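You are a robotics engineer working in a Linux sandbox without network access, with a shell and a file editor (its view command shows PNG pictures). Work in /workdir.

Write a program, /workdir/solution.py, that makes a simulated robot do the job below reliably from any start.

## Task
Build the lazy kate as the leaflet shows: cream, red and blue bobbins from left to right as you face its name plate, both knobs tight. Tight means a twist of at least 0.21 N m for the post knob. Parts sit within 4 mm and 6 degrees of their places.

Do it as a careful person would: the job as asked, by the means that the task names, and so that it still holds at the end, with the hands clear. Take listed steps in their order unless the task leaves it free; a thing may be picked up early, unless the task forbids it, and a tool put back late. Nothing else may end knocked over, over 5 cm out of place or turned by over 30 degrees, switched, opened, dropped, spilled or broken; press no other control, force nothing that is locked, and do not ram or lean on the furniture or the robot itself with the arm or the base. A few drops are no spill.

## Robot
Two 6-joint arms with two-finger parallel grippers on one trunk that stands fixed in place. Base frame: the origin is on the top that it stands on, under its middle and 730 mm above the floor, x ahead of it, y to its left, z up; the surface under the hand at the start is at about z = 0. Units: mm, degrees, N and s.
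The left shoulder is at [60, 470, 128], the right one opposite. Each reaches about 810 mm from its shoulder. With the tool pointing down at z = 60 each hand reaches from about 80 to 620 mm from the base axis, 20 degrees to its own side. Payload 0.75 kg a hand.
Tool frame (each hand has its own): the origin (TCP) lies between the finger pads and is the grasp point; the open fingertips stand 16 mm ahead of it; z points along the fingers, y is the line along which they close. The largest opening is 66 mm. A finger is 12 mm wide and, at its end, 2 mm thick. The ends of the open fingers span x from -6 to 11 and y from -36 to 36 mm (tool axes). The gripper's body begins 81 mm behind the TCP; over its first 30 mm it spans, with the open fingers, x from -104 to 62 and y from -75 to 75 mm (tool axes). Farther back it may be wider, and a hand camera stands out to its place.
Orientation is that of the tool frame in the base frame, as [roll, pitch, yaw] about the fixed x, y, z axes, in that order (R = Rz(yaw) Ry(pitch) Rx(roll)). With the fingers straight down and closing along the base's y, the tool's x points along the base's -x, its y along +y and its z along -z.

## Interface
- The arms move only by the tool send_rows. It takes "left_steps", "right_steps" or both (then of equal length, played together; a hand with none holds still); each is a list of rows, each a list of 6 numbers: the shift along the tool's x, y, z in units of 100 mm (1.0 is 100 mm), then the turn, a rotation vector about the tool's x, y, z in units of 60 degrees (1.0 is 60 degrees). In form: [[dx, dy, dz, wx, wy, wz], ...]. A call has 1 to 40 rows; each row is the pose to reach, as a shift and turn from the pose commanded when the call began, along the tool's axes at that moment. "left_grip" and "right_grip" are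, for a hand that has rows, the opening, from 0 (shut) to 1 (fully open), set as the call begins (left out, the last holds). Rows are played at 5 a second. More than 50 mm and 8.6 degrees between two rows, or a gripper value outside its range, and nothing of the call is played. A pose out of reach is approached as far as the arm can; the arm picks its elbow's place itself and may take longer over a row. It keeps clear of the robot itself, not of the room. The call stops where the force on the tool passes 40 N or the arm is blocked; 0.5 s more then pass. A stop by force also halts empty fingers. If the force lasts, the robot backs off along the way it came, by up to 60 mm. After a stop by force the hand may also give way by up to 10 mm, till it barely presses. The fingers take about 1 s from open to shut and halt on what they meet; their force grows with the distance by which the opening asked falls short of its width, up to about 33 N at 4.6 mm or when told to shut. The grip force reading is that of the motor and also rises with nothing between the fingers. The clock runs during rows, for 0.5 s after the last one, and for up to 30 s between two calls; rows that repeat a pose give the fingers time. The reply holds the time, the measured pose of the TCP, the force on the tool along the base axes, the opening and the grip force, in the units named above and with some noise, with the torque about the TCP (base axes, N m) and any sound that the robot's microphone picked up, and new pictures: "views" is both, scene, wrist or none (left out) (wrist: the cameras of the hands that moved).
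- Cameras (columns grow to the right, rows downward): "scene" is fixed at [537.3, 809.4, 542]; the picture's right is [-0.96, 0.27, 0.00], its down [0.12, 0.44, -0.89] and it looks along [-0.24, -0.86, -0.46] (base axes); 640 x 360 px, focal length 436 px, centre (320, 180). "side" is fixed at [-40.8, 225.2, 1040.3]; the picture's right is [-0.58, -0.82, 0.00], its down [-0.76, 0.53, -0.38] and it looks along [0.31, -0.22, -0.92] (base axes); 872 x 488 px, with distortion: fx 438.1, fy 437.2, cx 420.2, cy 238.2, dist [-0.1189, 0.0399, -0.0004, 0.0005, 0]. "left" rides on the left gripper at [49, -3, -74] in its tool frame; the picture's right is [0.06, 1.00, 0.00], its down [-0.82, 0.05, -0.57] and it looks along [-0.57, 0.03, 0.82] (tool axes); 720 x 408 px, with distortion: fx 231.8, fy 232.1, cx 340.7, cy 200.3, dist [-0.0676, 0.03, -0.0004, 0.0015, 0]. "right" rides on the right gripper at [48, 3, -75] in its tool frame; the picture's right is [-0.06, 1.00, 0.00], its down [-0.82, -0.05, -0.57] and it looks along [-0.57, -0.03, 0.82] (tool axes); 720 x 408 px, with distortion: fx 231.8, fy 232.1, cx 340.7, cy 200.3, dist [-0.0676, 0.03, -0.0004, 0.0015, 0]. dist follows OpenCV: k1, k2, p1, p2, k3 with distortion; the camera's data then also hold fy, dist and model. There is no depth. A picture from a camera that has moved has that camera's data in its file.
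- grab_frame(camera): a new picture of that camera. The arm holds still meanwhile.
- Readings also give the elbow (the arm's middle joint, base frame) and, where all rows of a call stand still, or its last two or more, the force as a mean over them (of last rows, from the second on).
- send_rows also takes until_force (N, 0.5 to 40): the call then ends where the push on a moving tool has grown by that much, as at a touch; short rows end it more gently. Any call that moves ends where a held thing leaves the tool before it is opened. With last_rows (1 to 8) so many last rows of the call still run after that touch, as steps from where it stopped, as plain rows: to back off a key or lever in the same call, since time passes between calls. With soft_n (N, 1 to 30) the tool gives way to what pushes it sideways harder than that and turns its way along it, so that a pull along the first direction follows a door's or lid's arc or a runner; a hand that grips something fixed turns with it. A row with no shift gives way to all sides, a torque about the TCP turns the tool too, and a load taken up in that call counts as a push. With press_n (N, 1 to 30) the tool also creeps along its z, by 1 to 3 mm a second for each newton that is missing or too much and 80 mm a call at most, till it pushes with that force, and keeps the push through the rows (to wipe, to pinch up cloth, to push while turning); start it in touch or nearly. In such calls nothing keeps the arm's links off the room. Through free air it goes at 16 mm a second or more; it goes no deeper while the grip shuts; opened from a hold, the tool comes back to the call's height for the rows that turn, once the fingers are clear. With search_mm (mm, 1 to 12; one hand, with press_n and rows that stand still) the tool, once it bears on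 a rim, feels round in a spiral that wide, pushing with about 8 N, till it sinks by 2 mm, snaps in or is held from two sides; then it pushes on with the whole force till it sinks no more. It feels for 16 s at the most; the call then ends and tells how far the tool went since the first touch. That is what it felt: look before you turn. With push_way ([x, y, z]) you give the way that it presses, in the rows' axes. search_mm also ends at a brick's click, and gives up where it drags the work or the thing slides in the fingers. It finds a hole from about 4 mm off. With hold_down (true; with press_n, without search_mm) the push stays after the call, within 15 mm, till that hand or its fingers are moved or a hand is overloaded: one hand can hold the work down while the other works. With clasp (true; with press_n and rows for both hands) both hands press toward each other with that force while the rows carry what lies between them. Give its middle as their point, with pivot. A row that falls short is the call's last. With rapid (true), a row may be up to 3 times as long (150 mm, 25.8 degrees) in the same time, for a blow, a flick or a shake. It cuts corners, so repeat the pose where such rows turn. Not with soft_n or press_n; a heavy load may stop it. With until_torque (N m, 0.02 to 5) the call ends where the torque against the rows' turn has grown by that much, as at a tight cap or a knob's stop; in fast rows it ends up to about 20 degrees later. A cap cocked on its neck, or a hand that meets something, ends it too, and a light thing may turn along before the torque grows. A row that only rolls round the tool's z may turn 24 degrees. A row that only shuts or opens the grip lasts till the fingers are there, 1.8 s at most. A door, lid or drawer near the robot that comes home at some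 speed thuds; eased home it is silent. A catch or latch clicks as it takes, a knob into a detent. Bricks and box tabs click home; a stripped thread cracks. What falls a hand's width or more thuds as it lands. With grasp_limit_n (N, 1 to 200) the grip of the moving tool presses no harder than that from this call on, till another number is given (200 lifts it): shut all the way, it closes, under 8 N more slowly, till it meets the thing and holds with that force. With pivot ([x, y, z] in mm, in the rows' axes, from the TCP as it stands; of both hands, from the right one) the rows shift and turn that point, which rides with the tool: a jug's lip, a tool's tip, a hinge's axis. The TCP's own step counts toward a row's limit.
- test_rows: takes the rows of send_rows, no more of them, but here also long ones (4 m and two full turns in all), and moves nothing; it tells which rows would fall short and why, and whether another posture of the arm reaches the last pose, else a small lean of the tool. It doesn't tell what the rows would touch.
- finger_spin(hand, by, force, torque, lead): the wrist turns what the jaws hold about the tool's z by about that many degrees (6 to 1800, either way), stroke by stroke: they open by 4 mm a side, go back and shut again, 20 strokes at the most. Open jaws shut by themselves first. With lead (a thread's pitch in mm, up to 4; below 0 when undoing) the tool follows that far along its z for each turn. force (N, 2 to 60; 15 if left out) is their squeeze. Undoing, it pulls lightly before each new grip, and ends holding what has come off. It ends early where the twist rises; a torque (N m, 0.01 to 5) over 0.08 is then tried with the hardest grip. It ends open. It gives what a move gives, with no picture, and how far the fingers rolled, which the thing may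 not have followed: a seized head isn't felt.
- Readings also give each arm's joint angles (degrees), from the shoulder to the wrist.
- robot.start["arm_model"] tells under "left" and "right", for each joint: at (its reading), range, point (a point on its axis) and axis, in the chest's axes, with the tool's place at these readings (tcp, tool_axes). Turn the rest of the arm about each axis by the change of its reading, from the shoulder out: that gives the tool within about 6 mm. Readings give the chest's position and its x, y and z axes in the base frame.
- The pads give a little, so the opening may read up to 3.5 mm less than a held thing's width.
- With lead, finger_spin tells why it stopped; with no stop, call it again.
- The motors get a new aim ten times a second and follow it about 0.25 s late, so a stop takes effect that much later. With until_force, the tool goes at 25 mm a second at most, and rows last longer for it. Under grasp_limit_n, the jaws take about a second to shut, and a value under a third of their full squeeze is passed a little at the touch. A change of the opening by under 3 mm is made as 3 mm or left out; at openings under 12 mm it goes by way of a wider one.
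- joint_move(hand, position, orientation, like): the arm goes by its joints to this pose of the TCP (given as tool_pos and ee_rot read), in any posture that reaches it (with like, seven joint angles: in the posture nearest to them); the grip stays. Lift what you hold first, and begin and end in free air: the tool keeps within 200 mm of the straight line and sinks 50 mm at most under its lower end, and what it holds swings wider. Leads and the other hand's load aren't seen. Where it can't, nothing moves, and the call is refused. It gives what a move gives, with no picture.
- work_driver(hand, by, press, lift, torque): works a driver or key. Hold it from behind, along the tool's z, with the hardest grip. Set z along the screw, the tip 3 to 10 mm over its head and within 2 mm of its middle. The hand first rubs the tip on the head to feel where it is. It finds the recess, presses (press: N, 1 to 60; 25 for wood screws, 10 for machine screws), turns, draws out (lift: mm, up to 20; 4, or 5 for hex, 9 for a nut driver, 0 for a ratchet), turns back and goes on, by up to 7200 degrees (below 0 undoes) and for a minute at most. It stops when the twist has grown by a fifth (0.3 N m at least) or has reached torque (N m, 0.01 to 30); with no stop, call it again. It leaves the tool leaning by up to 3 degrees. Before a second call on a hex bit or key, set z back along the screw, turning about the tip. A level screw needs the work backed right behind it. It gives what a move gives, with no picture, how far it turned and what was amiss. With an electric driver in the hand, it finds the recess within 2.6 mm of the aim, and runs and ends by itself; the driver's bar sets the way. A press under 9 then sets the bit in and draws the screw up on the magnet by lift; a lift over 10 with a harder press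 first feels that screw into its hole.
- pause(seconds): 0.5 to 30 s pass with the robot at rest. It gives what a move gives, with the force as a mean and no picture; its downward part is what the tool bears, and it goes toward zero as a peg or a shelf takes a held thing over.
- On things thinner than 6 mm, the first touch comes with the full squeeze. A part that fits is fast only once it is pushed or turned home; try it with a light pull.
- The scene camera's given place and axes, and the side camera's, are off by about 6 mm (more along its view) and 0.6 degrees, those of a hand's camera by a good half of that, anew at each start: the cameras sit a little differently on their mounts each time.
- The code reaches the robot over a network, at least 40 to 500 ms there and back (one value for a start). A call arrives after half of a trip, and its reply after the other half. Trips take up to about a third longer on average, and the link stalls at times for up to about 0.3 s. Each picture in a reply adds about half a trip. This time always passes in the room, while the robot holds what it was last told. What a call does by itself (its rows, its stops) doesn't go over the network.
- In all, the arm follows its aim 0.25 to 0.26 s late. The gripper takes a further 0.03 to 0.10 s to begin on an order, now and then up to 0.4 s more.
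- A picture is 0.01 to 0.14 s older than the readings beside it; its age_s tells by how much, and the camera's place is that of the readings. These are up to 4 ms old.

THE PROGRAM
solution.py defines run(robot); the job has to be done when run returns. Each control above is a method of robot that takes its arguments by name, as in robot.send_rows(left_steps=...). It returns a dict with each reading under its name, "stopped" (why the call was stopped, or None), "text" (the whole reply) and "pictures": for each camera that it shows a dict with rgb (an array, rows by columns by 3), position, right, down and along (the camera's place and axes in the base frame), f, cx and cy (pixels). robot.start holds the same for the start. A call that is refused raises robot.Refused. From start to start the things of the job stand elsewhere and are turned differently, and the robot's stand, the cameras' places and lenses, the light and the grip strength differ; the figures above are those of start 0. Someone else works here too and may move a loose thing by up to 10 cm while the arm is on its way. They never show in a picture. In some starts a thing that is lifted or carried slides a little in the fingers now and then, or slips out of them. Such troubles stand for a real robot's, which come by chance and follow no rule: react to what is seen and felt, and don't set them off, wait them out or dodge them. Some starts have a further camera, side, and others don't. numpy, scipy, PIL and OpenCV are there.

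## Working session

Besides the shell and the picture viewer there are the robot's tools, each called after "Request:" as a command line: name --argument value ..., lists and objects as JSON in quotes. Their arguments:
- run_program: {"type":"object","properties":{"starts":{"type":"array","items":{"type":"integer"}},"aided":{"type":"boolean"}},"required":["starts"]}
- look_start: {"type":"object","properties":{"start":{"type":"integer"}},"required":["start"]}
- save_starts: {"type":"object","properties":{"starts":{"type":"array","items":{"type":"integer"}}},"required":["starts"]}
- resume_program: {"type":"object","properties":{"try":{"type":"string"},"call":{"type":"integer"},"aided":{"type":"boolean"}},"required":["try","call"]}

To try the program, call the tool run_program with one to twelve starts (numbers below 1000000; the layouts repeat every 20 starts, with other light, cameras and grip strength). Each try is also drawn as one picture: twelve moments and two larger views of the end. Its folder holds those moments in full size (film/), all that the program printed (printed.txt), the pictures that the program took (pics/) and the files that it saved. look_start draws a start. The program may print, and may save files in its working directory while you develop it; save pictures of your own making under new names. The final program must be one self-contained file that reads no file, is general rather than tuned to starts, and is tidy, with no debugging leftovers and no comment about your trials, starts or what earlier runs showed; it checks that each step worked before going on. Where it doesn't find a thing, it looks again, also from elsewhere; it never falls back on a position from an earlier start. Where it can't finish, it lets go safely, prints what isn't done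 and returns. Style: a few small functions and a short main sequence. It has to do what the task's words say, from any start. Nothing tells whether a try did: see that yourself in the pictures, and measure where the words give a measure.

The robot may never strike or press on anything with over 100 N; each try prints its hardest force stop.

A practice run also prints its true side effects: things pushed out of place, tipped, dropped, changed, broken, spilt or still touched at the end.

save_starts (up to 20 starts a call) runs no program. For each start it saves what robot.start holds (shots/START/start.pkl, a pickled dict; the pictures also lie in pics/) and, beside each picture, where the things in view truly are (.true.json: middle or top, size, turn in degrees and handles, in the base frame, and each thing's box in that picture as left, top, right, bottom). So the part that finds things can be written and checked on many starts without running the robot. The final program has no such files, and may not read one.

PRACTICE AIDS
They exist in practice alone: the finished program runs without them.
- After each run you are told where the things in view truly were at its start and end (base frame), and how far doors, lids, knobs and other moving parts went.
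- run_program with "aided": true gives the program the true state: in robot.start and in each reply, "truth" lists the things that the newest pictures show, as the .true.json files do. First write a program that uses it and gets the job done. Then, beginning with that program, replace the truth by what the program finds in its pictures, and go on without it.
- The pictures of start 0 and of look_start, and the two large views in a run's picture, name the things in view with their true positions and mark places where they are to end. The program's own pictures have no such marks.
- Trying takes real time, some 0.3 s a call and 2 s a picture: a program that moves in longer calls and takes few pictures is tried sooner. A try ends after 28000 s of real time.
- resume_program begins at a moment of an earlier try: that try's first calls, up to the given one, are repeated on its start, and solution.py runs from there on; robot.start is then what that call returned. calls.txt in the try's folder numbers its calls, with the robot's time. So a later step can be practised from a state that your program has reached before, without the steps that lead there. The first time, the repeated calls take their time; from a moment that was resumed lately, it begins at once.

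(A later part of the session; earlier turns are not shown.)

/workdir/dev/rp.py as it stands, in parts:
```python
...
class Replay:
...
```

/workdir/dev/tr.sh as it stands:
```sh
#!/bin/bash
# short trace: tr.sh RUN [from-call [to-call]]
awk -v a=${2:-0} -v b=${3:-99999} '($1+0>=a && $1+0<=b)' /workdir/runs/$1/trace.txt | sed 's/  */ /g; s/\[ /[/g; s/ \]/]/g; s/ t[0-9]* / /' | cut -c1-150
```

Request:
run_program --starts '[66,73,61,57,69,52,44,67,60,50,54,48]'

```text
start 66: the program ran to its end; ended at 131 s after 49 calls; force stops 0; side effects: kate rail is still touched; picture: runs/012_start66/film.png
truly, at the start (base frame, mm): steel rod middle [395.0, -155.0, 86.0], turned -90.0 degrees; brake whorl middle [319.0, -359.0, 14.0], turned 139.0 degrees; cream yarn bobbin middle [328.0, 384.0, 55.0], turned -174.0 degrees; steel rod middle [395.0, -215.0, 86.0], turned -90.0 degrees; brake whorl middle [166.0, 10.0, 12.0], turned 83.0 degrees; red yarn bobbin middle [445.0, 319.0, 55.0], turned 80.0 degrees; steel rod middle [395.0, -275.0, 86.0], turned -90.0 degrees; brake whorl middle [454.0, -275.0, 14.0], turned -42.0 degrees; blue yarn bobbin middle [364.0, 486.0, 55.0], turned 0.0 degrees; post middle [225.0, 300.0, 91.0], turned -90.0 degrees; post middle [225.0, -160.0, 91.0], turned -90.0 degrees; top rail middle [506.0, -72.0, 14.0], turned -90.0 degrees; post knob middle [196.0, 358.0, 18.0], turned -143.0 degrees; post knob middle [346.0, -228.0, 18.0], turned -88.0 degrees; lazy kate base middle [305.0, 70.0, 26.0], turned -90.0 degrees; lazy kate kit board middle [335.0, 70.0, 19.0], turned -90.0 degrees
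truly, at the end (base frame, mm): steel rod middle [395.0, -155.0, 86.0], turned -90.0 degrees; brake whorl middle [319.0, -359.0, 14.0], turned 139.0 degrees; cream yarn bobbin middle [328.0, 384.0, 55.0], turned -174.0 degrees; steel rod middle [395.0, -215.0, 86.0], turned -90.0 degrees; brake whorl middle [166.0, 10.0, 12.0], turned 83.0 degrees; red yarn bobbin middle [445.0, 319.0, 55.0], turned 80.0 degrees; steel rod middle [395.0, -275.0, 86.0], turned -90.0 degrees; brake whorl middle [454.0, -275.0, 14.0], turned -42.0 degrees; blue yarn bobbin middle [364.0, 486.0, 55.0], turned 0.0 degrees; post middle [225.0, 300.0, 91.0], turned -90.0 degrees; post middle [225.0, -160.0, 91.0], turned -90.0 degrees; top rail middle [505.0, -72.0, 53.0], turned -91.0 degrees; post knob middle [196.0, 358.0, 18.0], turned -143.0 degrees; post knob middle [346.0, -228.0, 18.0], turned -88.0 degrees; lazy kate leaflet middle [621.0, 70.0, 213.0], turned -90.0 degrees; lazy kate kit board middle [335.0, 70.0, 19.0], turned -90.0 degrees
, only_ready=True)
    ~~~^^^^^^^^^^^^^^^^^^^^^^^^^^^^^^^^^^^
  File "solution.py", line 1544, in fit
    raise Lost('the %s could not be fitted' % name)
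<run_path>.Lost: the rail could not be fitted

start 73: the program ran to its end; ended at 1626 s after 750 calls; force stops 0; side effects: none; picture: runs/012_start73/film.png
truly, at the start (base frame, mm): steel rod middle [395.0, -205.0, 86.0], turned -90.0 degrees; brake whorl middle [490.0, -67.0, 14.0], turned 111.0 degrees; cream yarn bobbin middle [327.0, 305.0, 55.0], turned -157.0 degrees; steel rod middle [395.0, -265.0, 86.0], turned -90.0 degrees; brake whorl middle [182.0, -19.0, 14.0], turned 167.0 degrees; red yarn bobbin middle [414.0, 214.0, 55.0], turned 179.0 degrees; steel rod middle [395.0, -325.0, 86.0], turned -90.0 degrees; brake whorl middle [493.0, -330.0, 14.0], turned 24.0 degrees; blue yarn bobbin middle [457.0, 334.0, 55.0], turned -73.0 degrees; post middle [225.0, 250.0, 91.0], turned -90.0 degrees; post middle [225.0, -210.0, 91.0], turned -90.0 degrees; top rail middle [416.0, -13.0, 20.0], turned 98.0 degrees; post knob middle [282.0, 418.0, 18.0], turned 160.0 degrees; post knob middle [134.0, -107.0, 9.0], turned 88.0 degrees; lazy kate base middle [305.0, 20.0, 26.0], turned -90.0 degrees; lazy kate kit board middle [335.0, 20.0, 19.0], turned -90.0 degrees
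truly, at the end (base frame, mm): steel rod middle [305.0, -52.0, 93.0], turned -76.0 degrees; brake whorl middle [305.0, -52.0, 47.0], turned -161.0 degrees; cream yarn bobbin middle [306.0, 91.0, 98.0], turned -158.0 degrees; steel rod middle [305.0, 20.0, 93.0], turned -71.0 degrees; brake whorl middle [305.0, 92.0, 47.0], turned 126.0 degrees; red yarn bobbin middle [306.0, 20.0, 98.0], turned 128.0 degrees; steel rod middle [305.0, 92.0, 93.0], turned -46.0 degrees; brake whorl middle [305.0, 20.0, 47.0], turned -71.0 degrees; blue yarn bobbin middle [305.0, -52.0, 98.0], turned -113.0 degrees; post middle [305.0, 152.0, 100.0], turned -93.0 degrees; post middle [305.0, -112.0, 100.0], turned -92.0 degrees; top rail middle [305.0, 20.0, 159.0], turned 90.0 degrees; post knob middle [305.0, 152.0, 175.0], turned 87.0 degrees; post knob middle [305.0, -112.0, 175.0], turned 41.0 degrees
done

start 61: the program ran to its end; ended at 1669 s after 897 calls; force stops 0; side effects: none; picture: runs/012_start61/film.png
truly, at the start (base frame, mm): steel rod middle [395.0, -205.0, 86.0], turned -90.0 degrees; brake whorl middle [254.0, -312.0, 14.0], turned -101.0 degrees; cream yarn bobbin middle [288.0, 343.0, 55.0], turned 101.0 degrees; steel rod middle [395.0, -265.0, 86.0], turned -90.0 degrees; brake whorl middle [400.0, -414.0, 14.0], turned 13.0 degrees; red yarn bobbin middle [471.0, 298.0, 55.0], turned 79.0 degrees; steel rod middle [395.0, -325.0, 86.0], turned -90.0 degrees; brake whorl middle [482.0, -298.0, 14.0], turned 84.0 degrees; blue yarn bobbin middle [329.0, 529.0, 27.0], turned -10.0 degrees; post middle [225.0, 250.0, 91.0], turned -90.0 degrees; post middle [225.0, -210.0, 91.0], turned -90.0 degrees; top rail middle [459.0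, 96.0, 16.0], turned 84.0 degrees; post knob middle [196.0, 350.0, 18.0], turned 100.0 degrees; post knob middle [159.0, -198.0, 13.0], turned 95.0 degrees; lazy kate base middle [305.0, 20.0, 26.0], turned -90.0 degrees; lazy kate kit board middle [335.0, 20.0, 19.0], turned -90.0 degrees
truly, at the end (base frame, mm): brake whorl middle [293.0, -62.0, 47.0], turned -117.0 degrees; cream yarn bobbin middle [299.0, 84.0, 98.0], turned 81.0 degrees; steel rod middle [292.0, -61.0, 93.0], turned -77.0 degrees; brake whorl middle [296.0, 10.0, 47.0], turned -62.0 degrees; red yarn bobbin middle [296.0, 10.0, 98.0], turned 21.0 degrees; steel rod middle [296.0, 10.0, 93.0], turned -76.0 degrees; brake whorl middle [299.0, 84.0, 47.0], turned 7.0 degrees; blue yarn bobbin middle [292.0, -62.0, 98.0], turned 30.0 degrees; post middle [435.0, 132.0, 40.0], turned -96.0 degrees; post middle [391.0, -127.0, 45.0], turned -89.0 degrees; top rail middle [469.0, -8.0, 26.0], turned -100.0 degrees; post knob middle [507.0, 120.0, 20.0], turned 91.0 degrees; post knob middle [463.0, -140.0, 25.0], turned 102.0 degrees
ind_again
    self.search(part)
    ~~~~~~~~~~~^^^^^^
  File "solution.py", line 1053, in search
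    raise Lost('a %s is nowhere to be seen' % part.name)
<run_path>.Lost: a knob is nowhere to be seen

start 57: the program ran to its end; ended at 1346 s after 673 calls; force stops 0; side effects: none; picture: runs/012_start57/film.png
truly, at the start (base frame, mm): steel rod middle [395.0, -205.0, 86.0], turned -90.0 degrees; brake whorl middle [450.0, -260.0, 14.0], turned -131.0 degrees; cream yarn bobbin middle [230.0, 316.0, 55.0], turned 116.0 degrees; steel rod middle [395.0, -265.0, 86.0], turned -90.0 degrees; brake whorl middle [454.0, -345.0, 14.0], turned -9.0 degrees; red yarn bobbin middle [403.0, 235.0, 55.0], turned -15.0 degrees; steel rod middle [395.0, -325.0, 86.0], turned -90.0 degrees; brake whorl middle [209.0, -119.0, 14.0], turned -3.0 degrees; blue yarn bobbin middle [421.0, 349.0, 55.0], turned 164.0 degrees; post middle [225.0, 250.0, 91.0], turned -90.0 degrees; post middle [225.0, -210.0, 91.0], turned -90.0 degrees; top rail middle [486.0, 115.0, 16.0], turned 89.0 degrees; post knob middle [152.0, 299.0, 9.0], turned 145.0 degrees; post knob middle [343.0, -284.0, 18.0], turned -115.0 degrees; lazy kate base middle [305.0, 20.0, 26.0], turned -90.0 degrees; lazy kate kit board middle [335.0, 20.0, 19.0], turned -90.0 degrees
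truly, at the end (base frame, mm): steel rod middle [306.0, -52.0, 93.0], turned -75.0 degrees; brake whorl middle [306.0, -51.0, 47.0], turned -81.0 degrees; cream yarn bobbin middle [306.0, 92.0, 98.0], turned 165.0 degrees; steel rod middle [305.0, 20.0, 93.0], turned -75.0 degrees; brake whorl middle [305.0, 20.0, 47.0], turned 16.0 degrees; red yarn bobbin middle [306.0, 20.0, 98.0], turned -56.0 degrees; steel rod middle [306.0, 92.0, 93.0], turned -35.0 degrees; brake whorl middle [305.0, 92.0, 47.0], turned -54.0 degrees; blue yarn bobbin middle [306.0, -52.0, 98.0], turned 152.0 degrees; post middle [306.0, 152.0, 100.0], turned -92.0 degrees; post middle [306.0, -111.0, 100.0], turned -92.0 degrees; top rail middle [307.0, 20.0, 159.0], turned -90.0 degrees; post knob middle [307.0, 152.0, 175.0], turned -139.0 degrees; post knob middle [307.0, -111.0, 176.0], turned 133.0 degrees
done

start 69: the program ran to its end; ended at 1470 s after 698 calls; force stops 0; side effects: none; picture: runs/012_start69/film.png
truly, at the start (base frame, mm): steel rod middle [395.0, -205.0, 86.0], turned -90.0 degrees; brake whorl middle [450.0, -375.0, 14.0], turned 66.0 degrees; cream yarn bobbin middle [318.0, 265.0, 55.0], turned 68.0 degrees; steel rod middle [395.0, -265.0, 86.0], turned -90.0 degrees; brake whorl middle [370.0, -423.0, 13.0], turned 15.0 degrees; red yarn bobbin middle [450.0, 223.0, 55.0], turned 131.0 degrees; steel rod middle [395.0, -325.0, 86.0], turned -90.0 degrees; brake whorl middle [450.0, -313.0, 14.0], turned -95.0 degrees; blue yarn bobbin middle [383.0, 422.0, 55.0], turned 76.0 degrees; post middle [225.0, 250.0, 91.0], turned -90.0 degrees; post middle [225.0, -210.0, 91.0], turned -90.0 degrees; top rail middle [464.0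, -9.0, 19.0], turned -99.0 degrees; post knob middle [261.0, 355.0, 18.0], turned -27.0 degrees; post knob middle [221.0, -62.0, 18.0], turned -3.0 degrees; lazy kate base middle [305.0, 20.0, 26.0], turned -90.0 degrees; lazy kate kit board middle [335.0, 20.0, 19.0], turned -90.0 degrees
truly, at the end (base frame, mm): steel rod middle [305.0, -52.0, 93.0], turned -56.0 degrees; brake whorl middle [305.0, 20.0, 47.0], turned 118.0 degrees; cream yarn bobbin middle [305.0, 91.0, 98.0], turned 74.0 degrees; steel rod middle [305.0, 20.0, 93.0], turned -70.0 degrees; brake whorl middle [306.0, 92.0, 47.0], turned 150.0 degrees; red yarn bobbin middle [305.0, 20.0, 98.0], turned 79.0 degrees; steel rod middle [305.0, 91.0, 93.0], turned -46.0 degrees; brake whorl middle [305.0, -52.0, 47.0], turned -46.0 degrees; blue yarn bobbin middle [305.0, -52.0, 98.0], turned 42.0 degrees; post middle [305.0, 152.0, 100.0], turned -92.0 degrees; post middle [305.0, -112.0, 100.0], turned -92.0 degrees; top rail middle [305.0, 21.0, 159.0], turned -90.0 degrees; post knob middle [304.0, 152.0, 175.0], turned -139.0 degrees; post knob middle [304.0, -112.0, 175.0], turned -177.0 degrees
done

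start 52: the program ran to its end; ended at 1305 s after 687 calls; force stops 0; side effects: none; picture: runs/012_start52/film.png
truly, at the start (base frame, mm): steel rod middle [395.0, -305.0, 86.0], turned -90.0 degrees; brake whorl middle [396.0, -260.0, 14.0], turned -71.0 degrees; cream yarn bobbin middle [231.0, 269.0, 55.0], turned -19.0 degrees; steel rod middle [395.0, -365.0, 86.0], turned -90.0 degrees; brake whorl middle [344.0, -325.0, 14.0], turned 41.0 degrees; red yarn bobbin middle [419.0, 198.0, 55.0], turned -148.0 degrees; steel rod middle [395.0, -425.0, 86.0], turned -90.0 degrees; brake whorl middle [271.0, -524.0, 13.0], turned -145.0 degrees; blue yarn bobbin middle [348.0, 306.0, 55.0], turned 95.0 degrees; post middle [225.0, 150.0, 91.0], turned -90.0 degrees; post middle [225.0, -310.0, 91.0], turned -90.0 degrees; top rail middle [467.0, -222.0, 16.0], turned 82.0 degrees; post knob middle [157.0, 325.0, 11.0], turned 4.0 degrees; post knob middle [249.0, -353.0, 18.0], turned -157.0 degrees; lazy kate base middle [305.0, -80.0, 26.0], turned -90.0 degrees; lazy kate kit board middle [335.0, -80.0, 19.0], turned -90.0 degrees
truly, at the end (base frame, mm): steel rod middle [303.0, -81.0, 93.0], turned -45.0 degrees; brake whorl middle [304.0, -152.0, 47.0], turned -116.0 degrees; cream yarn bobbin middle [303.0, -9.0, 98.0], turned 15.0 degrees; steel rod middle [303.0, -152.0, 93.0], turned -74.0 degrees; brake whorl middle [304.0, -81.0, 47.0], turned 85.0 degrees; red yarn bobbin middle [303.0, -81.0, 98.0], turned -162.0 degrees; steel rod middle [304.0, -9.0, 93.0], turned -45.0 degrees; brake whorl middle [305.0, -9.0, 47.0], turned -69.0 degrees; blue yarn bobbin middle [303.0, -152.0, 98.0], turned -19.0 degrees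; post middle [304.0, 51.0, 101.0], turned -92.0 degrees; post middle [303.0, -212.0, 100.0], turned -92.0 degrees; top rail middle [303.0, -81.0, 160.0], turned 90.0 degrees; post knob middle [303.0, 51.0, 176.0], turned -17.0 degrees; post knob middle [302.0, -213.0, 175.0], turned 136.0 degrees; lazy kate base middle [305.0, -80.0, 26.0], turned -90.0 degrees; lazy kate kit board middle [335.0, -80.0, 19.0], turned -90.0 degrees
done

start 44: the program ran to its end; ended at 1120 s after 561 calls; force stops 0; side effects: none; picture: runs/012_start44/film.png
truly, at the start (base frame, mm): steel rod middle [395.0, -205.0, 86.0], turned -90.0 degrees; brake whorl middle [181.0, 34.0, 14.0], turned -153.0 degrees; cream yarn bobbin middle [290.0, 315.0, 55.0], turned -90.0 degrees; steel rod middle [395.0, -265.0, 86.0], turned -90.0 degrees; brake whorl middle [195.0, -272.0, 14.0], turned -101.0 degrees; red yarn bobbin middle [331.0, 226.0, 55.0], turned -80.0 degrees; steel rod middle [395.0, -325.0, 86.0], turned -90.0 degrees; brake whorl middle [213.0, -112.0, 14.0], turned -103.0 degrees; blue yarn bobbin middle [416.0, 363.0, 55.0], turned 81.0 degrees; post middle [225.0, 250.0, 91.0], turned -90.0 degrees; post middle [225.0, -210.0, 91.0], turned -90.0 degrees; top rail middle [491.0, 249.0, 16.0], turned -89.0 degrees; post knob middle [201.0, 293.0, 18.0], turned 33.0 degrees; post knob middle [157.0, -330.0, 13.0], turned 78.0 degrees; lazy kate base middle [305.0, 20.0, 26.0], turned -90.0 degrees; lazy kate kit board middle [335.0, 20.0, 19.0], turned -90.0 degrees
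truly, at the end (base frame, mm): steel rod middle [305.0, -52.0, 93.0], turned -55.0 degrees; brake whorl middle [305.0, 92.0, 47.0], turned 161.0 degrees; cream yarn bobbin middle [305.0, 92.0, 98.0], turned -116.0 degrees; steel rod middle [305.0, 20.0, 93.0], turned -60.0 degrees; brake whorl middle [305.0, -52.0, 47.0], turned -127.0 degrees; red yarn bobbin middle [305.0, 19.0, 98.0], turned -120.0 degrees; steel rod middle [305.0, 92.0, 93.0], turned -48.0 degrees; brake whorl middle [305.0, 21.0, 47.0], turned -73.0 degrees; blue yarn bobbin middle [305.0, -52.0, 98.0], turned 8.0 degrees; post middle [305.0, 152.0, 100.0], turned -92.0 degrees; post middle [305.0, -112.0, 100.0], turned -90.0 degrees; top rail middle [305.0, 20.0, 159.0], turned -90.0 degrees; post knob middle [305.0, 152.0, 175.0], turned 2.0 degrees; post knob middle [157.0, -330.0, 13.0], turned 78.0 degrees
                  ~~~~~~^^^^^^^^^^^^^^^^
  File "solution.py", line 1489, in choose
    raise Lost('a %s lies where no hand can grip it' % name)
<run_path>.Lost: a knob lies where no hand can grip it

start 67: the program ran to its end; ended at 1482 s after 750 calls; force stops 0; side effects: none; picture: runs/012_start67/film.png
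truly, at the start (base frame, mm): steel rod middle [395.0, -205.0, 86.0], turned -90.0 degrees; brake whorl middle [158.0, -189.0, 10.0], turned -76.0 degrees; cream yarn bobbin middle [305.0, 347.0, 55.0], turned -74.0 degrees; steel rod middle [395.0, -265.0, 86.0], turned -90.0 degrees; brake whorl middle [475.0, -383.0, 14.0], turned 29.0 degrees; red yarn bobbin middle [390.0, 253.0, 55.0], turned 10.0 degrees; steel rod middle [395.0, -325.0, 86.0], turned -90.0 degrees; brake whorl middle [442.0, -266.0, 14.0], turned -21.0 degrees; blue yarn bobbin middle [395.0, 383.0, 55.0], turned -49.0 degrees; post middle [225.0, 250.0, 91.0], turned -90.0 degrees; post middle [225.0, -210.0, 91.0], turned -90.0 degrees; top rail middle [489.0, 54.0, 16.0], turned -95.0 degrees; post knob middle [180.0, 309.0, 18.0], turned 28.0 degrees; post knob middle [300.0, -246.0, 18.0], turned -21.0 degrees; lazy kate base middle [305.0, 20.0, 26.0], turned -90.0 degrees; lazy kate kit board middle [335.0, 20.0, 19.0], turned -90.0 degrees
truly, at the end (base frame, mm): steel rod middle [298.0, -54.0, 93.0], turned -77.0 degrees; brake whorl middle [301.0, 18.0, 47.0], turned -159.0 degrees; cream yarn bobbin middle [302.0, 89.0, 98.0], turned -105.0 degrees; steel rod middle [300.0, 18.0, 93.0], turned -57.0 degrees; brake whorl middle [302.0, 90.0, 47.0], turned -47.0 degrees; red yarn bobbin middle [300.0, 18.0, 98.0], turned -28.0 degrees; steel rod middle [302.0, 89.0, 93.0], turned -46.0 degrees; brake whorl middle [299.0, -54.0, 47.0], turned -122.0 degrees; blue yarn bobbin middle [298.0, -54.0, 98.0], turned -122.0 degrees; post middle [304.0, 150.0, 101.0], turned -92.0 degrees; post middle [297.0, -115.0, 100.0], turned -94.0 degrees; top rail middle [300.0, 17.0,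 160.0], turned -92.0 degrees; post knob middle [303.0, 149.0, 176.0], turned -22.0 degrees; post knob middle [296.0, -115.0, 175.0], turned -33.0 degrees
ind_again
    self.search(part)
    ~~~~~~~~~~~^^^^^^
  File "solution.py", line 1053, in search
    raise Lost('a %s is nowhere to be seen' % part.name)
<run_path>.Lost: a knob is nowhere to be seen

start 60: the program ran to its end; ended at 1585 s after 681 calls; force stops 0; side effects: none; picture: runs/012_start60/film.png
truly, at the start (base frame, mm): steel rod middle [395.0, -205.0, 86.0], turned -90.0 degrees; brake whorl middle [162.0, 99.0, 11.0], turned -91.0 degrees; cream yarn bobbin middle [290.0, 315.0, 55.0], turned -90.0 degrees; steel rod middle [395.0, -265.0, 86.0], turned -90.0 degrees; brake whorl middle [248.0, -277.0, 14.0], turned 130.0 degrees; red yarn bobbin middle [349.0, 236.0, 55.0], turned -9.0 degrees; steel rod middle [395.0, -325.0, 86.0], turned -90.0 degrees; brake whorl middle [328.0, -267.0, 14.0], turned 55.0 degrees; blue yarn bobbin middle [449.0, 351.0, 55.0], turned 61.0 degrees; post middle [225.0, 250.0, 91.0], turned -90.0 degrees; post middle [225.0, -210.0, 91.0], turned -90.0 degrees; top rail middle [455.0, -220.0, 16.0], turned -94.0 degrees; post knob middle [222.0, 297.0, 18.0], turned -78.0 degrees; post knob middle [310.0, -174.0, 18.0], turned -113.0 degrees; lazy kate base middle [305.0, 20.0, 26.0], turned -90.0 degrees; lazy kate kit board middle [335.0, 20.0, 19.0], turned -90.0 degrees
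truly, at the end (base frame, mm): steel rod middle [305.0, -51.0, 93.0], turned -75.0 degrees; brake whorl middle [306.0, 92.0, 47.0], turned 4.0 degrees; cream yarn bobbin middle [305.0, 92.0, 98.0], turned -113.0 degrees; steel rod middle [305.0, 21.0, 93.0], turned -47.0 degrees; brake whorl middle [306.0, 21.0, 47.0], turned 27.0 degrees; red yarn bobbin middle [305.0, 21.0, 98.0], turned -50.0 degrees; steel rod middle [305.0, 92.0, 93.0], turned -47.0 degrees; blue yarn bobbin middle [305.0, -51.0, 98.0], turned 37.0 degrees; post middle [305.0, 152.0, 100.0], turned -92.0 degrees; post middle [305.0, -111.0, 100.0], turned -92.0 degrees; top rail middle [305.0, 20.0, 159.0], turned -90.0 degrees; post knob middle [305.0, 152.0, 175.0], turned -94.0 degrees; post knob middle [305.0, -111.0, 175.0], turned -30.0 degrees
done

start 50: the program ran to its end; ended at 1791 s after 848 calls; force stops 3, the hardest at 41 N; side effects: none; picture: runs/012_start50/film.png
truly, at the start (base frame, mm): steel rod middle [395.0, -205.0, 86.0], turned -90.0 degrees; brake whorl middle [489.0, -43.0, 14.0], turned -37.0 degrees; cream yarn bobbin middle [290.0, 315.0, 55.0], turned -90.0 degrees; steel rod middle [395.0, -265.0, 86.0], turned -90.0 degrees; brake whorl middle [458.0, -243.0, 14.0], turned -105.0 degrees; red yarn bobbin middle [385.0, 257.0, 55.0], turned 144.0 degrees; steel rod middle [395.0, -325.0, 86.0], turned -90.0 degrees; brake whorl middle [270.0, -349.0, 14.0], turned -136.0 degrees; blue yarn bobbin middle [472.0, 344.0, 55.0], turned -116.0 degrees; post middle [225.0, 250.0, 91.0], turned -90.0 degrees; post middle [225.0, -210.0, 91.0], turned -90.0 degrees; top rail middle [430.0, 20.0, 22.0], turned -90.0 degrees;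 post knob middle [205.0, 402.0, 18.0], turned 85.0 degrees; post knob middle [187.0, -278.0, 18.0], turned -54.0 degrees; lazy kate base middle [305.0, 20.0, 26.0], turned -90.0 degrees; lazy kate kit board middle [335.0, 20.0, 19.0], turned -90.0 degrees
truly, at the end (base frame, mm): steel rod middle [271.0, 47.0, 93.0], turned -85.0 degrees; brake whorl middle [271.0, 48.0, 47.0], turned 13.0 degrees; cream yarn bobbin middle [302.0, 189.0, 98.0], turned -118.0 degrees; steel rod middle [287.0, 118.0, 93.0], turned -86.0 degrees; brake whorl middle [302.0, 189.0, 47.0], turned 151.0 degrees; red yarn bobbin middle [287.0, 119.0, 98.0], turned 102.0 degrees; steel rod middle [301.0, 188.0, 93.0], turned -57.0 degrees; blue yarn bobbin middle [271.0, 47.0, 98.0], turned -122.0 degrees; post middle [128.0, 278.0, 36.0], turned -93.0 degrees; post middle [159.0, 17.0, 38.0], turned -85.0 degrees; top rail middle [87.0, 142.0, 20.0], turned -83.0 degrees; post knob middle [56.0, 270.0, 16.0], turned 116.0 degrees; post knob middle [87.0, 8.0, 16.0], turned 109.0 degrees; lazy kate base middle [286.0, 118.0, 26.0], turned -102.0 degrees; lazy kate kit board middle [321.0, 116.0, 19.0], turned -91.0 degrees
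ind_again
    self.search(part)
    ~~~~~~~~~~~^^^^^^
  File "solution.py", line 1053, in search
    raise Lost('a %s is nowhere to be seen' % part.name)
<run_path>.Lost: a knob is nowhere to be seen

start 54: the program ran to its end; ended at 1231 s after 665 calls; force stops 0; side effects: none; picture: runs/012_start54/film.png
truly, at the start (base frame, mm): steel rod middle [395.0, -205.0, 86.0], turned -90.0 degrees; brake whorl middle [341.0, -276.0, 14.0], turned 77.0 degrees; cream yarn bobbin middle [290.0, 315.0, 55.0], turned -90.0 degrees; steel rod middle [395.0, -265.0, 86.0], turned -90.0 degrees; brake whorl middle [491.0, -51.0, 14.0], turned -84.0 degrees; red yarn bobbin middle [405.0, 232.0, 55.0], turned -141.0 degrees; steel rod middle [395.0, -325.0, 86.0], turned -90.0 degrees; brake whorl middle [200.0, -77.0, 14.0], turned -136.0 degrees; blue yarn bobbin middle [404.0, 426.0, 55.0], turned -54.0 degrees; post middle [225.0, 250.0, 91.0], turned -90.0 degrees; post middle [225.0, -210.0, 91.0], turned -90.0 degrees; top rail middle [419.0, 7.0, 22.0], turned -100.0 degrees; post knob middle [261.0, 384.0, 18.0], turned 43.0 degrees; post knob middle [160.0, -307.0, 11.0], turned -1.0 degrees; lazy kate base middle [305.0, 20.0, 26.0], turned -90.0 degrees; lazy kate kit board middle [335.0, 20.0, 19.0], turned -90.0 degrees
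truly, at the end (base frame, mm): steel rod middle [305.0, -52.0, 93.0], turned -75.0 degrees; brake whorl middle [305.0, -52.0, 47.0], turned 113.0 degrees; cream yarn bobbin middle [305.0, 92.0, 98.0], turned -106.0 degrees; steel rod middle [305.0, 20.0, 93.0], turned -75.0 degrees; brake whorl middle [305.0, 20.0, 47.0], turned -83.0 degrees; red yarn bobbin middle [305.0, 20.0, 98.0], turned -175.0 degrees; steel rod middle [305.0, 92.0, 93.0], turned -61.0 degrees; brake whorl middle [305.0, 92.0, 47.0], turned -148.0 degrees; blue yarn bobbin middle [306.0, -51.0, 98.0], turned -75.0 degrees; post middle [305.0, 152.0, 100.0], turned -93.0 degrees; post middle [305.0, -112.0, 100.0], turned -92.0 degrees; top rail middle [306.0, 20.0, 159.0], turned -90.0 degrees; post knob middle [305.0, 152.0, 175.0], turned -22.0 degrees; post knob middle [305.0, -111.0, 176.0], turned -67.0 degrees
done

start 48: the program ran to its end; ended at 1468 s after 760 calls; force stops 2, the hardest at 40 N; side effects: none; picture: runs/012_start48/film.png
truly, at the start (base frame, mm): steel rod middle [395.0, -205.0, 86.0], turned -90.0 degrees; brake whorl middle [175.0, -183.0, 14.0], turned -59.0 degrees; cream yarn bobbin middle [320.0, 275.0, 55.0], turned -18.0 degrees; steel rod middle [395.0, -265.0, 86.0], turned -90.0 degrees; brake whorl middle [312.0, -177.0, 14.0], turned -58.0 degrees; red yarn bobbin middle [404.0, 240.0, 55.0], turned -107.0 degrees; steel rod middle [395.0, -325.0, 86.0], turned -90.0 degrees; brake whorl middle [399.0, -388.0, 14.0], turned 125.0 degrees; blue yarn bobbin middle [425.0, 362.0, 55.0], turned -132.0 degrees; post middle [225.0, 250.0, 91.0], turned -90.0 degrees; post middle [225.0, -210.0, 91.0], turned -90.0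 degrees; top rail middle [409.0, 23.0, 20.0], turned 93.0 degrees; post knob middle [202.0, 355.0, 18.0], turned -54.0 degrees; post knob middle [321.0, -406.0, 18.0], turned 59.0 degrees; lazy kate base middle [305.0, 20.0, 26.0], turned -90.0 degrees; lazy kate kit board middle [335.0, 20.0, 19.0], turned -90.0 degrees
truly, at the end (base frame, mm): steel rod middle [297.0, -70.0, 93.0], turned -77.0 degrees; brake whorl middle [301.0, 73.0, 47.0], turned -119.0 degrees; cream yarn bobbin middle [300.0, 73.0, 98.0], turned -30.0 degrees; steel rod middle [299.0, 1.0, 93.0], turned -47.0 degrees; brake whorl middle [299.0, 1.0, 47.0], turned 180.0 degrees; red yarn bobbin middle [300.0, 1.0, 98.0], turned -138.0 degrees; steel rod middle [300.0, 73.0, 93.0], turned -47.0 degrees; brake whorl middle [297.0, -70.0, 47.0], turned 139.0 degrees; blue yarn bobbin middle [297.0, -70.0, 98.0], turned -151.0 degrees; post middle [309.0, 137.0, 110.0], turned -92.0 degrees; post middle [309.0, -126.0, 122.0], turned -81.0 degrees; top rail middle [315.0, 8.0, 175.0], turned 90.0 degrees; post knob middle [316.0, 140.0, 185.0], turned -78.0 degrees; post knob middle [315.0, -122.0, 197.0], turned 104.0 degrees
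ind_again
    self.search(part)
    ~~~~~~~~~~~^^^^^^
  File "solution.py", line 1053, in search
    raise Lost('a %s is nowhere to be seen' % part.name)
<run_path>.Lost: a knob is nowhere to be seen
```

```bash
cd /workdir/dev; for s in 61 67 50 48; do echo == $s; n=$(grep -n "PLAN knob" ../runs/012_start$s/trace.txt | head -1 | cut -d: -f2 | cut -d' ' -f1); ./tr.sh 012_start$s $n | grep -v "twist\|closer" | grep -B14 -A8 TROUBLE | cut -c1-170 | head -48; done
```

```text
== 61
592 confirm knob 0.74 64 [-0.3 0.1 0.1 -0.3 0.6 1.1]
596 grip [-0.1 -0. 0.2 0.1 -0.3 -0.2] 25.90
602 watch [205.7 61.6 293.5] -116.76
603 measure 0.67 1 [2.7 1.3 -0.7 -1.4 1.1 -0.2] base [0.2 1.2 -0.1] 0.94
607 measure 0.73 1 [-0.3 -0.2 -0.1 0.3 -0.2 -0.] base [0. 0.6 -0.] 0.90
608 on stud [-0.3 0.2 6.]
610 started [-5.9 -0.9 5.4]
616 stroke 149.91 4.00 [-0.7 0.7 14.3]
622 stroke 149.67 3.08 [-1.4 0.1 11.2]
628 stroke 149.82 4.02 [-0.2 2.4 13.4]
633 stroke 149.72 4.02 [-2.9 1.1 12.7]
639 stroke 149.49 4.95 [-0.5 0.5 13.3]
644 stroke 149.82 3.01 [-2.4 1.8 11.5]
650 stroke 68.96 -15.00 [-2.9 1.7 14.2]
667 TROUBLE the right arm was stopped: stopped in row 4 (right hand): the held thing left the tool; the commanded pose is now the measured one
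676 seated 0.70 [-0.5 -6.4 -0.2 -0.1 0.3 0.] [array([0.7, -0.5])]
676 stuck 0.73 [305.6 -118.8 175.8]
676 PLAN knob True right 0.02 [305.6 -118.8 175.8] [306.7 -112. 175.5]
678 confirm knob 0.73 65 [-0. -0.3 -0.1 -1. -0.2 0.5]
683 grip [-1. -0. -2.7 -0.4 0.3 -0.1] 25.20
687 watch [209.5 62.7 291.8] -117.26
688 measure 0.65 1 [2.9 -0.8 -2. -4.7 2.6 -0.2] base [-2.8 0. -0.4] 0.37
694 measure 0.61 10 [-1.5 0.3 -1.6 -2.9 1.9 0.1] base [-0.2 -0.4 0.] 0.54
--
719 measure 0.67 1 [0.6 -0.5 0.8 -2.4 1.3 0.] base [-0.3 0. -0.1] 0.05
725 measure 0.62 1 [0.2 -0.4 0.4 -2.1 0.9 -0.] base [-0.3 0. -0.] 0.06
729 watch [183.4 13.7 220.3] -101.92
730 measure 0.69 1 [0.1 1.3 -0.5 4.3 -2.9 -0.1] base [0.1 0. 0.] 0.03
736 measure 0.73 1 [0.5 -0.5 0.5 -0.1 -0.2 -0.1] base [0.2 0. 0.] 0.05
742 measure 0.72 1 [0.1 0. 0.9 1. -1. -0.1] base [0. 0.1 0.] 0.04
747 watch [262.6 91.7 290.5] -131.01
748 measure 0.61 1 [-0.3 0.4 0.6 0.4 -0.5 0.] base [-0. -0. -0.] 0.04
754 measure 0.66 1 [-0.1 -1. 0.1 -0.9 0.6 -0.] base [0.1 -0. 0.] 0.04
760 measure 0.74 1 [-0.2 0.2 0.6 -1.3 0.9 0.1] base [0.1 -0. 0.] 0.04
766 measure 0.71 1 [0.1 -0.2 -0.3 -1.6 0.9 0.1] base [-0. 0. -0.] 0.03
772 measure 0.70 1 [0.3 0.4 -0.3 -0.1 -0. -0.] base [0. -0. 0.] 0.04
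777 on stud [4.3 2.9 21.6]
779 started [17. -8.4 20.9]
780 TROUBLE the knob does not go into its place
782 TROUBLE the right arm was stopped: stopped in row 6 (right hand): the held thing left the tool; the commanded pose is now the measured one
== 67
454 PLAN knob True left 3.04 [181.9 308.1 17.9] [307.3 151. 175.5]
457 confirm knob 0.73 61 [-0.5 0.2 -0.4 -1.1 1.2 -0.3]
460 grip [-1.5 1.1 -0.8 -0.1 0.2 0.1] 0.00
460 TROUBLE the knob is not in the left hand
471 found knob 0.58 [224.5 395.8 18.2] 1.00
471 PLAN knob True left 0.47 [224.5 395.8 18.2] [307.3 151. 175.5]
473 confirm knob 0.71 61 [-0.5 -0.3 -0.4 -1.3 1.2 -0.2]
477 grip [-1.1 -0. -1.3 0.3 -0.2 -0.] 26.60
482 watch [247.8 -49.2 298.] 117.57
483 measure 0.79 1 [0.4 0.1 0.1 1. 0.9 -0.] base [0. 0. 0.1] 1.00
487 measure 0.76 1 [0.2 0.3 -1.1 -0.4 -0.2 0.] base [-0.1 -0.3 0.] 0.99
491 measure 0.71 1 [-0. -0.2 0.1 -0. 0.2 0.] base [0. 0.2 0.] 0.99
--
575 watch [218.5 59. 293.7] -115.90
576 measure 0.73 1 [0.5 -0.1 0.4 -0.7 0.4 0.] base [-0.1 0.7 -0.2] 0.97
582 measure 0.69 1 [-0.5 -0.4 -0. -0.3 0.2 0.1] base [-0. 0.8 -0.] 0.89
586 measure 0.67 1 [0. -0.1 -0.2 -0. -0. 0.1] base [-0. -0.2 -0.] 0.91
587 on stud [1. -0.3 6.5]
589 started [1.2 -0. 5.6]
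595 stroke 149.56 3.98 [0.4 0.2 13.]
599 stroke 149.73 4.02 [0.6 0.6 12.2]
603 stroke 149.46 3.99 [0.7 0.7 12.3]
608 stroke 149.58 1.01 [-0.9 -0.5 12.4]
613 stroke 149.37 2.02 [-0.1 0.2 12.7]
617 stroke 149.62 5.00 [0.4 0.8 12.9]
622 stroke 81.32 -6.00 [-1.8 0.3 13.]
644 stroke -149.07 -13.92 [-0.3 1.5 12.5]
653 TROUBLE the right arm was stopped: stopped in row 4 (right hand): the held thing left the tool; the commanded pose is now the measured one
662 seated 0.11 [0.3 -2.6 -1.2 0. -0. -0.] [array([0.1, -0.2])]
662 stuck 0.09 [306.8 -113. 185.5]
== 50
486 stroke 149.64 1.99 [-0.2 -1.6 12.4]
492 stroke 149.50 2.03 [0.4 -0.9 14.2]
498 stroke 149.49 2.01 [-0.4 -0.6 11.6]
504 stroke 149.62 -1.08 [0.5 -0.9 11.9]
510 stroke 149.76 4.05 [0.3 -0.1 12.5]
514 stroke 149.39 3.03 [-0.1 0.5 13.4]
520 stroke 94.96 -22.96 [0.5 -1.5 14.4]
533 seated 0.75 [0.6 2.4 -0.5 0.1 -0.1 0.] [array([0.2, 1.2])]
534 PLAN knob False right 1.56 [188.7 -278.6 22.] [207.7 -279.5 22.5]
536 confirm knob 0.43 66 [-0.1 0.5 0.4 0.5 1.2 -0.3]
540 grip [-0.3 0.7 -0.7 -0.3 -0.2 0.3] 25.20
543 measure 0.39 10 [1.2 0.7 3.4 -0. -0.5 0.2] base [-0.1 -0. -0.] 0.67
550 PLAN knob False right 2.61 [207.7 -279.5 22.5] [207.7 -279.5 18.]
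552 confirm knob 0.41 50 [0.2 -5.4 -1. 0.1 0.7 -0.]
552 TROUBLE the knob is not where it was
562 found knob 0.66 [213.3 -284.8 22.4] 0.02
562 PLAN knob False right 2.40 [213.3 -284.8 22.4] [207.7 -279.5 18.]
565 confirm knob 0.85 53 [-0.2 0.1 -0.3 -0.5 1.3 -1.2]
569 grip [-1. -0.3 -1.6 -0.2 -0.3 0.] 26.70
573 measure 0.84 1 [2.1 -1.1 0.5 -0.1 -0.3 0.] base [-0.7 1.4 -0.1] 0.60
580 PLAN knob True right 0.05 [207.7 -279.5 18.] [304.6 -110.6 175.5]
582 confirm knob 0.69 62 [0.6 1.5 -0.4 0.4 -0.1 0.2]
585 grip [0.6 -0. -2.2 0.1 0. -0.3] 25.80
590 watch [260.2 86.9 296.7] -117.78
591 measure 0.72 1 [1.8 0.4 0.4 -1.7 1.5 -0.1] base [0.4 0.7 0.1] 0.98
597 measure 0.71 1 [-0.2 -0.3 -1.1 0.3 -0.2 -0.1] base [-0. 0.5 -0.] 0.97
603 measure 0.64 1 [-0.2 -0.1 0.3 -0.4 0.4 -0.1] base [-0.2 0.1 0.] 0.97
604 on stud [0.3 -1.8 6.5]
606 started [-2.9 -1.1 6.3]
612 stroke 149.67 2.00 [0.3 1.6 13.2]
618 stroke 149.62 4.00 [-2.2 0.8 12.]
624 stroke 149.65 6.00 [-0.9 1.4 13.2]
630 stroke 149.54 10.00 [-1.8 -0.4 11.1]
636 stroke 149.65 1.99 [0.2 0.9 12.8]
640 stroke 149.50 2.97 [-0. 1.7 12.1]
646 stroke 52.49 -16.01 [-4.4 1.2 11.8]
666 TROUBLE the right arm was stopped: stopped in row 4 (right hand): the held thing left the tool; the commanded pose is now the measured one
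675 seated 0.70 [-2.1 -5.6 -0.3 0.1 0.2 -0.] [array([1.3, 1.1])]
675 stuck 0.71 [302.2 -115.1 175.7]
675 PLAN knob True right 0.06 [302.2 -115.1 175.7] [304.9 -109.3 175.5]
677 confirm knob 0.67 62 [0.3 -0.1 -0.3 -0.8 -0.1 -0.8]
682 grip [-0.4 -0. -1. -0.1 -0. 0.1] 25.00
686 watch [258.3 90.2 298.1] -119.55
687 measure 0.53 10 [4.4 -0.6 -1.6 -4.7 4. -0.2] base [-0. -0. -0.] 0.03
692 watch [169.9 26.6 293.9] -86.43
693 measure 0.28 10 [-2.1 -2.6 4.4 -15.6 15.8 -0.2] base [-1.3 -0.2 0.1] 0.13
698 watch [274.2 52.7 269.] -131.68
699 measure 0.48 10 [-0.7 4.3 -6.9 -5.6 2.6 0.1] base [-0.6 -0. 0.] 0.18
== 48
442 confirm knob 0.75 64 [0.5 0.1 0.5 -1.3 -0.1 0.5]
445 grip [-0. 0.9 -1. -0. 0.1 0.3] 26.20
450 watch [244.3 -49.8 297.9] 117.97
451 measure 0.77 1 [0.5 -0. 0.1 0.4 0.1 -0.1] base [-0. -0.2 -0.] 0.99
456 measure 0.74 1 [-0.3 0. -0.5 -0.7 -0.7 -0.1] base [-0.2 -0.1 0.] 0.99
457 on stud [0.3 -0.5 6.1]
459 started [1.1 -1.3 5.7]
465 stroke 149.50 0.99 [-1.1 0.7 12.9]
471 stroke 149.73 5.02 [-0.3 -0.7 13.7]
475 stroke 149.91 4.00 [0.4 -0.5 13.1]
480 stroke 149.48 5.98 [0.3 0.7 10.7]
486 stroke 149.35 -0.93 [-0.3 -0.2 15.7]
492 stroke 149.68 3.01 [0.4 0.5 12.1]
498 stroke 66.59 -19.02 [-0.1 0.8 12.2]
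512 TROUBLE the left arm was stopped: stopped in row 3 (left hand): the held thing left the tool; the commanded pose is now the measured one
520 seated 0.74 [0. 0.4 0.1 0.5 0.4 -0.] [array([-0.2, 1.])]
520 PLAN knob True right 0.02 [322.2 -406.5 17.] [305.9 -112.4 175.5]
522 confirm knob 0.74 61 [0.2 -0.3 -0.1 0.3 0.5 0.1]
526 grip [-0.1 0.3 0.6 -0.2 -0.1 0.2] 27.00
531 watch [201.6 57.8 299.2] -117.67
532 measure 0.65 1 [-0.2 0.5 1.1 -1.7 1. 0.1] base [-0. 0.7 -0.1] 0.96
536 measure 0.69 1 [-0.2 -0. 0.1 0.3 -0.2 0.] base [0.1 1. -0.] 0.92
542 measure 0.62 1 [-0.4 -0.3 0.1 -0.1 0.1 0.1] base [0.1 0.2 0.] 0.81
546 measure 0.64 1 [0.3 -0.1 0.3 -0.3 0.3 -0.] base [0.1 -0.2 -0.] 0.85
547 on stud [0.2 -0.6 7.4]
549 started [0.3 -1. 7.2]
555 stroke 149.44 0.02 [0. 1.6 13.2]
561 stroke 149.41 4.00 [-0.7 -0.9 11.8]
566 stroke 149.47 6.00 [0.4 0.2 12.8]
572 stroke 149.31 -0.02 [-0.6 -0. 12.2]
578 stroke 149.45 1.06 [0.1 0.8 15.5]
584 stroke 149.17 7.00 [-1.2 -0.2 11.2]
589 stroke 75.84 -15.99 [-2. 1.6 12.3]
602 TROUBLE the right arm was stopped: stopped in row 4 (right hand): the held thing left the tool; the commanded pose is now the measured one
610 seated 0.68 [-0.9 -6.2 -0.9 -0. 0.5 0.] [array([0.8, -1.9])]
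610 stuck 0.70 [304.8 -117.2 174.8]
610 PLAN knob True right 0.03 [304.8 -117.2 174.8] [305.8 -110.7 175.5]
612 confirm knob 0.71 61 [-0.1 -0.2 -0. -0.6 -0.4 0.1]
616 grip [0.3 -0.9 -2.2 -0.3 0.3 0.] 25.10
620 watch [198. 59. 299.1] -117.02
621 measure 0.62 10 [2.3 -1. -1.6 -6.6 3.7 -0.1] base [-0.1 -0.5 -0.] 0.09
626 watch [175.9 9.3 229.9] -102.20
627 measure 0.48 10 [-2.4 2.1 -0.4 -2.1 1.3 0.3] base [0. 0.6 0.] 0.09
633 measure 0.65 1 [-1.5 -2.9 1.1 -5.1 3.5 -0.1] base [-0. 0.3 0.] 0.12
638 watch [246.1 80.5 298.5] -132.24
639 measure 0.63 10 [-2.2 1.4 1.2 -4.3 2.7 0.] base [-0.1 0. -0.] 0.04
642 TROUBLE the right arm was stopped: stopped in row 2 (right hand): the force on the tool passed its limit at 40 N (the readings are from after the 
646 TROUBLE the right arm was stopped: stopped in row 5 (right hand): the force on the tool passed its limit at 40 N (the readings are from after the 
```

```bash
cd /workdir/dev; cat > tw.py <<'E'
from rp import *
R = Replay(sys.argv[1]); side = sys.argv[2]
for c in range(int(sys.argv[3]), int(sys.argv[4]) + 1):
    n, kw, r = R.L[c]
    if n != 'send_rows': continue
    print(c, len(kw.get(side + '_steps', [])), kw.get(side + '_grip'), 'q6 %.1f' % r[side + '_joint angles'][-1], 'pos', np.array(r[side + '_tool_pos']), 'F', np.array(r[side + '_ft_force']), 'T', np.array(r[side + '_wrist_torque']), 'o', r[side + '_opening'], (r['stopped'] or '')[:60])
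E
python3 tw.py 012_start48 left 492 512 | sed 's/  */ /g'; python3 tw.py 012_start48 right 584 602| sed 's/  */ /g'; for s in 73 57 69 52 60 54 44; do echo $s $(grep "twist\|stroke" ../runs/012_start$s/trace.txt | awk '$3=="twist" || $4<149 {printf "%s%.0f:%.0f ", ($3=="stroke"?"|":""), $4, $5}'); done
```

```text
492 29 None q6 -149.7 pos [307.3 150.9 187.6] F [-0.7 1.6 -0.4] T [-0.09 -0.1 0.03] o 25.5 
493 3 0.6818181818181818 q6 -150.2 pos [307. 150.4 187.5] F [ 0.5 -0.2 0.8] T [ 0.05 0.01 -0.01] o 44.5 
494 19 None q6 149.8 pos [307.4 150. 186.8] F [-1. 1. 0.] T [-0.03 -0.01 -0.04] o 44.5 
495 2 None q6 149.9 pos [306.8 150.8 186.8] F [ 1.1 -1.3 0.7] T [ 0.06 0.01 -0.01] o 44.5 
496 2 None q6 149.9 pos [306.7 150.8 187. ] F [ 0.8 -1.3 -0.4] T [ 0. -0.02 0. ] o 44.5 
497 5 0.0 q6 149.9 pos [306.8 150.4 187.2] F [ 0.7 -2.4 -0.7] T [ 0.09 0.03 -0.03] o 27.0 
498 29 None q6 -66.6 pos [306.8 151.2 187.7] F [-0.9 0.8 -0.6] T [-0.08 0.04 -0.19] o 26.6 stopped in row 20 (left hand): the torque grew by the amount
499 4 None q6 -68.4 pos [306.8 151.3 187.7] F [-0.2 -0.2 0.1] T [0.09 0.06 0.14] o 26.6 
500 4 None q6 -73.4 pos [307.7 152. 187.4] F [0. 0.8 0.3] T [ 0.02 0.01 -0.02] o 25.8 
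501 4 None q6 -77.1 pos [308.3 152.6 187.6] F [ 1.3 -0.1 0.1] T [0.01 0.04 0. ] o 25.5 
502 4 None q6 -80.9 pos [308.8 153.1 187.6] F [-0.1 -0.5 0.3] T [-0.03 -0.18 0.12] o 25.1 
503 4 None q6 -84.1 pos [308.6 153. 187.5] F [ 2.7 -2.1 0.2] T [-0.07 -0.02 0.19] o 25.1 
504 4 None q6 -88.0 pos [308.7 152.8 187.5] F [ 1.5 -2.7 1.2] T [0.05 0.09 0.19] o 25.1 
505 4 None q6 -91.8 pos [308.7 152.7 187.4] F [ 0.6 -2.3 1.2] T [0.06 0.02 0.29] o 25.1 
506 4 None q6 -95.4 pos [308.8 152.6 187.3] F [ 2. -1.1 1.3] T [0.07 0.06 0.28] o 25.1 
507 4 None q6 -99.1 pos [308.9 152.5 187. ] F [ 1.5 -1. 2.1] T [0.06 0.1 0.3 ] o 25.1 
508 4 None q6 -102.7 pos [309. 152.7 187. ] F [ 0.9 -0.6 -0.5] T [-0.17 -0.07 0.32] o 25.1 
509 4 None q6 -107.5 pos [309.2 153.4 187.1] F [ 0.6 -0.8 -0.1] T [0.09 0.08 0.29] o 25.1 
510 4 None q6 -112.3 pos [309.9 153.2 187.2] F [ 1.6 -1. 0. ] T [0.02 0.02 0.17] o 25.1 
511 4 None q6 -117.6 pos [311.9 154.5 187.4] F [ 2.7 -0.3 -0.1] T [0.01 0.01 0. ] o 17.1 
512 4 None q6 -121.4 pos [317.2 157.3 188.7] F [ 2.5 -1.6 0.8] T [0. 0.06 0. ] o 0.0 stopped in row 3 (left hand): the held thing left the tool; 
584 28 None q6 149.1 pos [ 304.8 -113.8 186.8] F [-0.6 -0.5 1. ] T [0.01 0.02 0.07] o 25.1 
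585 3 0.6818181818181818 q6 149.3 pos [ 304.8 -113.8 186.6] F [-0.4 -0.5 0.5] T [ 0.02 -0.02 0.04] o 44.8 
586 19 None q6 -149.8 pos [ 305.8 -114.8 185.7] F [-0.5 -1.4 -0.8] T [ 0.03 -0.01 0.03] o 44.8 
587 2 None q6 -149.8 pos [ 306.3 -114. 187.9] F [-0.8 -1.9 -1.5] T [ 0.06 -0.04 0. ] o 44.8 
588 5 0.0 q6 -149.8 pos [ 306.4 -113.6 188. ] F [ 0.3 -0.5 -0.4] T [-0.03 0. 0.05] o 25.8 
589 28 None q6 75.7 pos [ 304. -112. 187.9] F [-1.8 -1.3 0.2] T [ 0.1 0.01 -0.16] o 25.1 stopped in row 20 (right hand): the torque grew by the amoun
590 4 None q6 77.0 pos [ 304.1 -112.1 187.7] F [0.3 0.2 3. ] T [0.07 0.03 0.21] o 25.1 
591 4 None q6 80.9 pos [ 304.1 -112.1 187.4] F [0.1 1.5 0.3] T [-0.08 0.03 0.23] o 25.1 
592 4 None q6 84.7 pos [ 303.5 -111.9 187.5] F [-0.4 -0.3 -0.2] T [ 0.16 -0.1 0.26] o 25.1 
593 4 None q6 88.4 pos [ 303.3 -111.6 187.4] F [-0.2 -0.2 0.3] T [ 0.02 -0.14 0.27] o 25.1 
594 4 None q6 92.2 pos [ 302.9 -111.4 187.3] F [0.7 0.2 2.8] T [-0.11 0.08 0.34] o 25.1 
595 4 None q6 96.4 pos [ 303. -111. 187.1] F [1.1 0.1 5.2] T [-0.12 0.06 0.34] o 25.5 
596 4 None q6 101.5 pos [ 301.4 -109.8 187.1] F [-1.8 0.9 1.6] T [0. 0.02 0.11] o 25.1 
597 4 None q6 105.2 pos [ 300.4 -109. 187.3] F [0.1 3.3 0.5] T [0.04 0. 0.19] o 24.7 
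598 4 None q6 110.2 pos [ 298.6 -105.8 187.3] F [ 1. 8.7 -0.7] T [ 0.05 -0.04 0.02] o 21.7 
599 4 None q6 113.6 pos [ 297.9 -104.8 187.5] F [-0.1 7.2 -0.4] T [ 0.08 -0.03 0.12] o 20.9 
600 4 None q6 117.5 pos [ 297. -103.9 187.7] F [0.5 8.6 0.4] T [ 0.08 -0.01 0.23] o 20.1 
601 4 None q6 120.6 pos [ 297. -103.4 187.7] F [0.6 7.9 0.6] T [0.02 0.03 0.28] o 20.1 
602 4 None q6 126.5 pos [ 295. -101.2 188.8] F [ 0.9 1. -0.2] T [-0.07 0.03 0. ] o 0.0 stopped in row 4 (right hand): the held thing left the tool;
73 |91:-21 92:9 95:22 99:30 103:33 106:44 107:36 |92:-15 93:33 96:42 97:39
57 |94:-23 96:5 99:17 103:28 106:33 110:35 111:35 |-77:-10 -75:12 -72:11 -68:15 -64:20 -60:21 -56:25 -52:22 -48:18 -45:33 -41:37 -40:34
69 |95:-21 97:11 100:19 104:27 108:31 111:35 113:37 |97:-19 98:10 102:13 106:25 110:18 113:32 117:36 118:39
52 |105:-18 106:10 110:20 114:21 117:27 121:30 125:38 125:36 |95:-16 97:8 100:16 104:16 108:22 112:23 116:18 121:11 125:11 130:-7 133:2 137:0 140:13 144:20 148:21 |-150:-26 -149:14 -143:-26 -139:-14 -136:-9 -132:1 -128:3
60 |93:-15 94:10 97:19 101:26 105:33 108:36 110:32 113:39 114:41 |57:-15 58:14 62:19 66:24 70:24 74:25 78:19 83:7 87:9 91:16 94:20 98:32 102:29 105:34 109:43 110:41
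54 |106:-14 108:13 111:22 116:22 119:27 123:33 126:34 131:36 132:34 136:30 142:-9 146:2 150:6 |-147:-36 -146:5 -143:26 -140:37 -139:38 |91:-23 91:25 95:33 98:33 102:38 103:36
44 |83:-8 86:9 89:10 93:9 97:19 100:24 104:30 108:32 111:39 112:40
```

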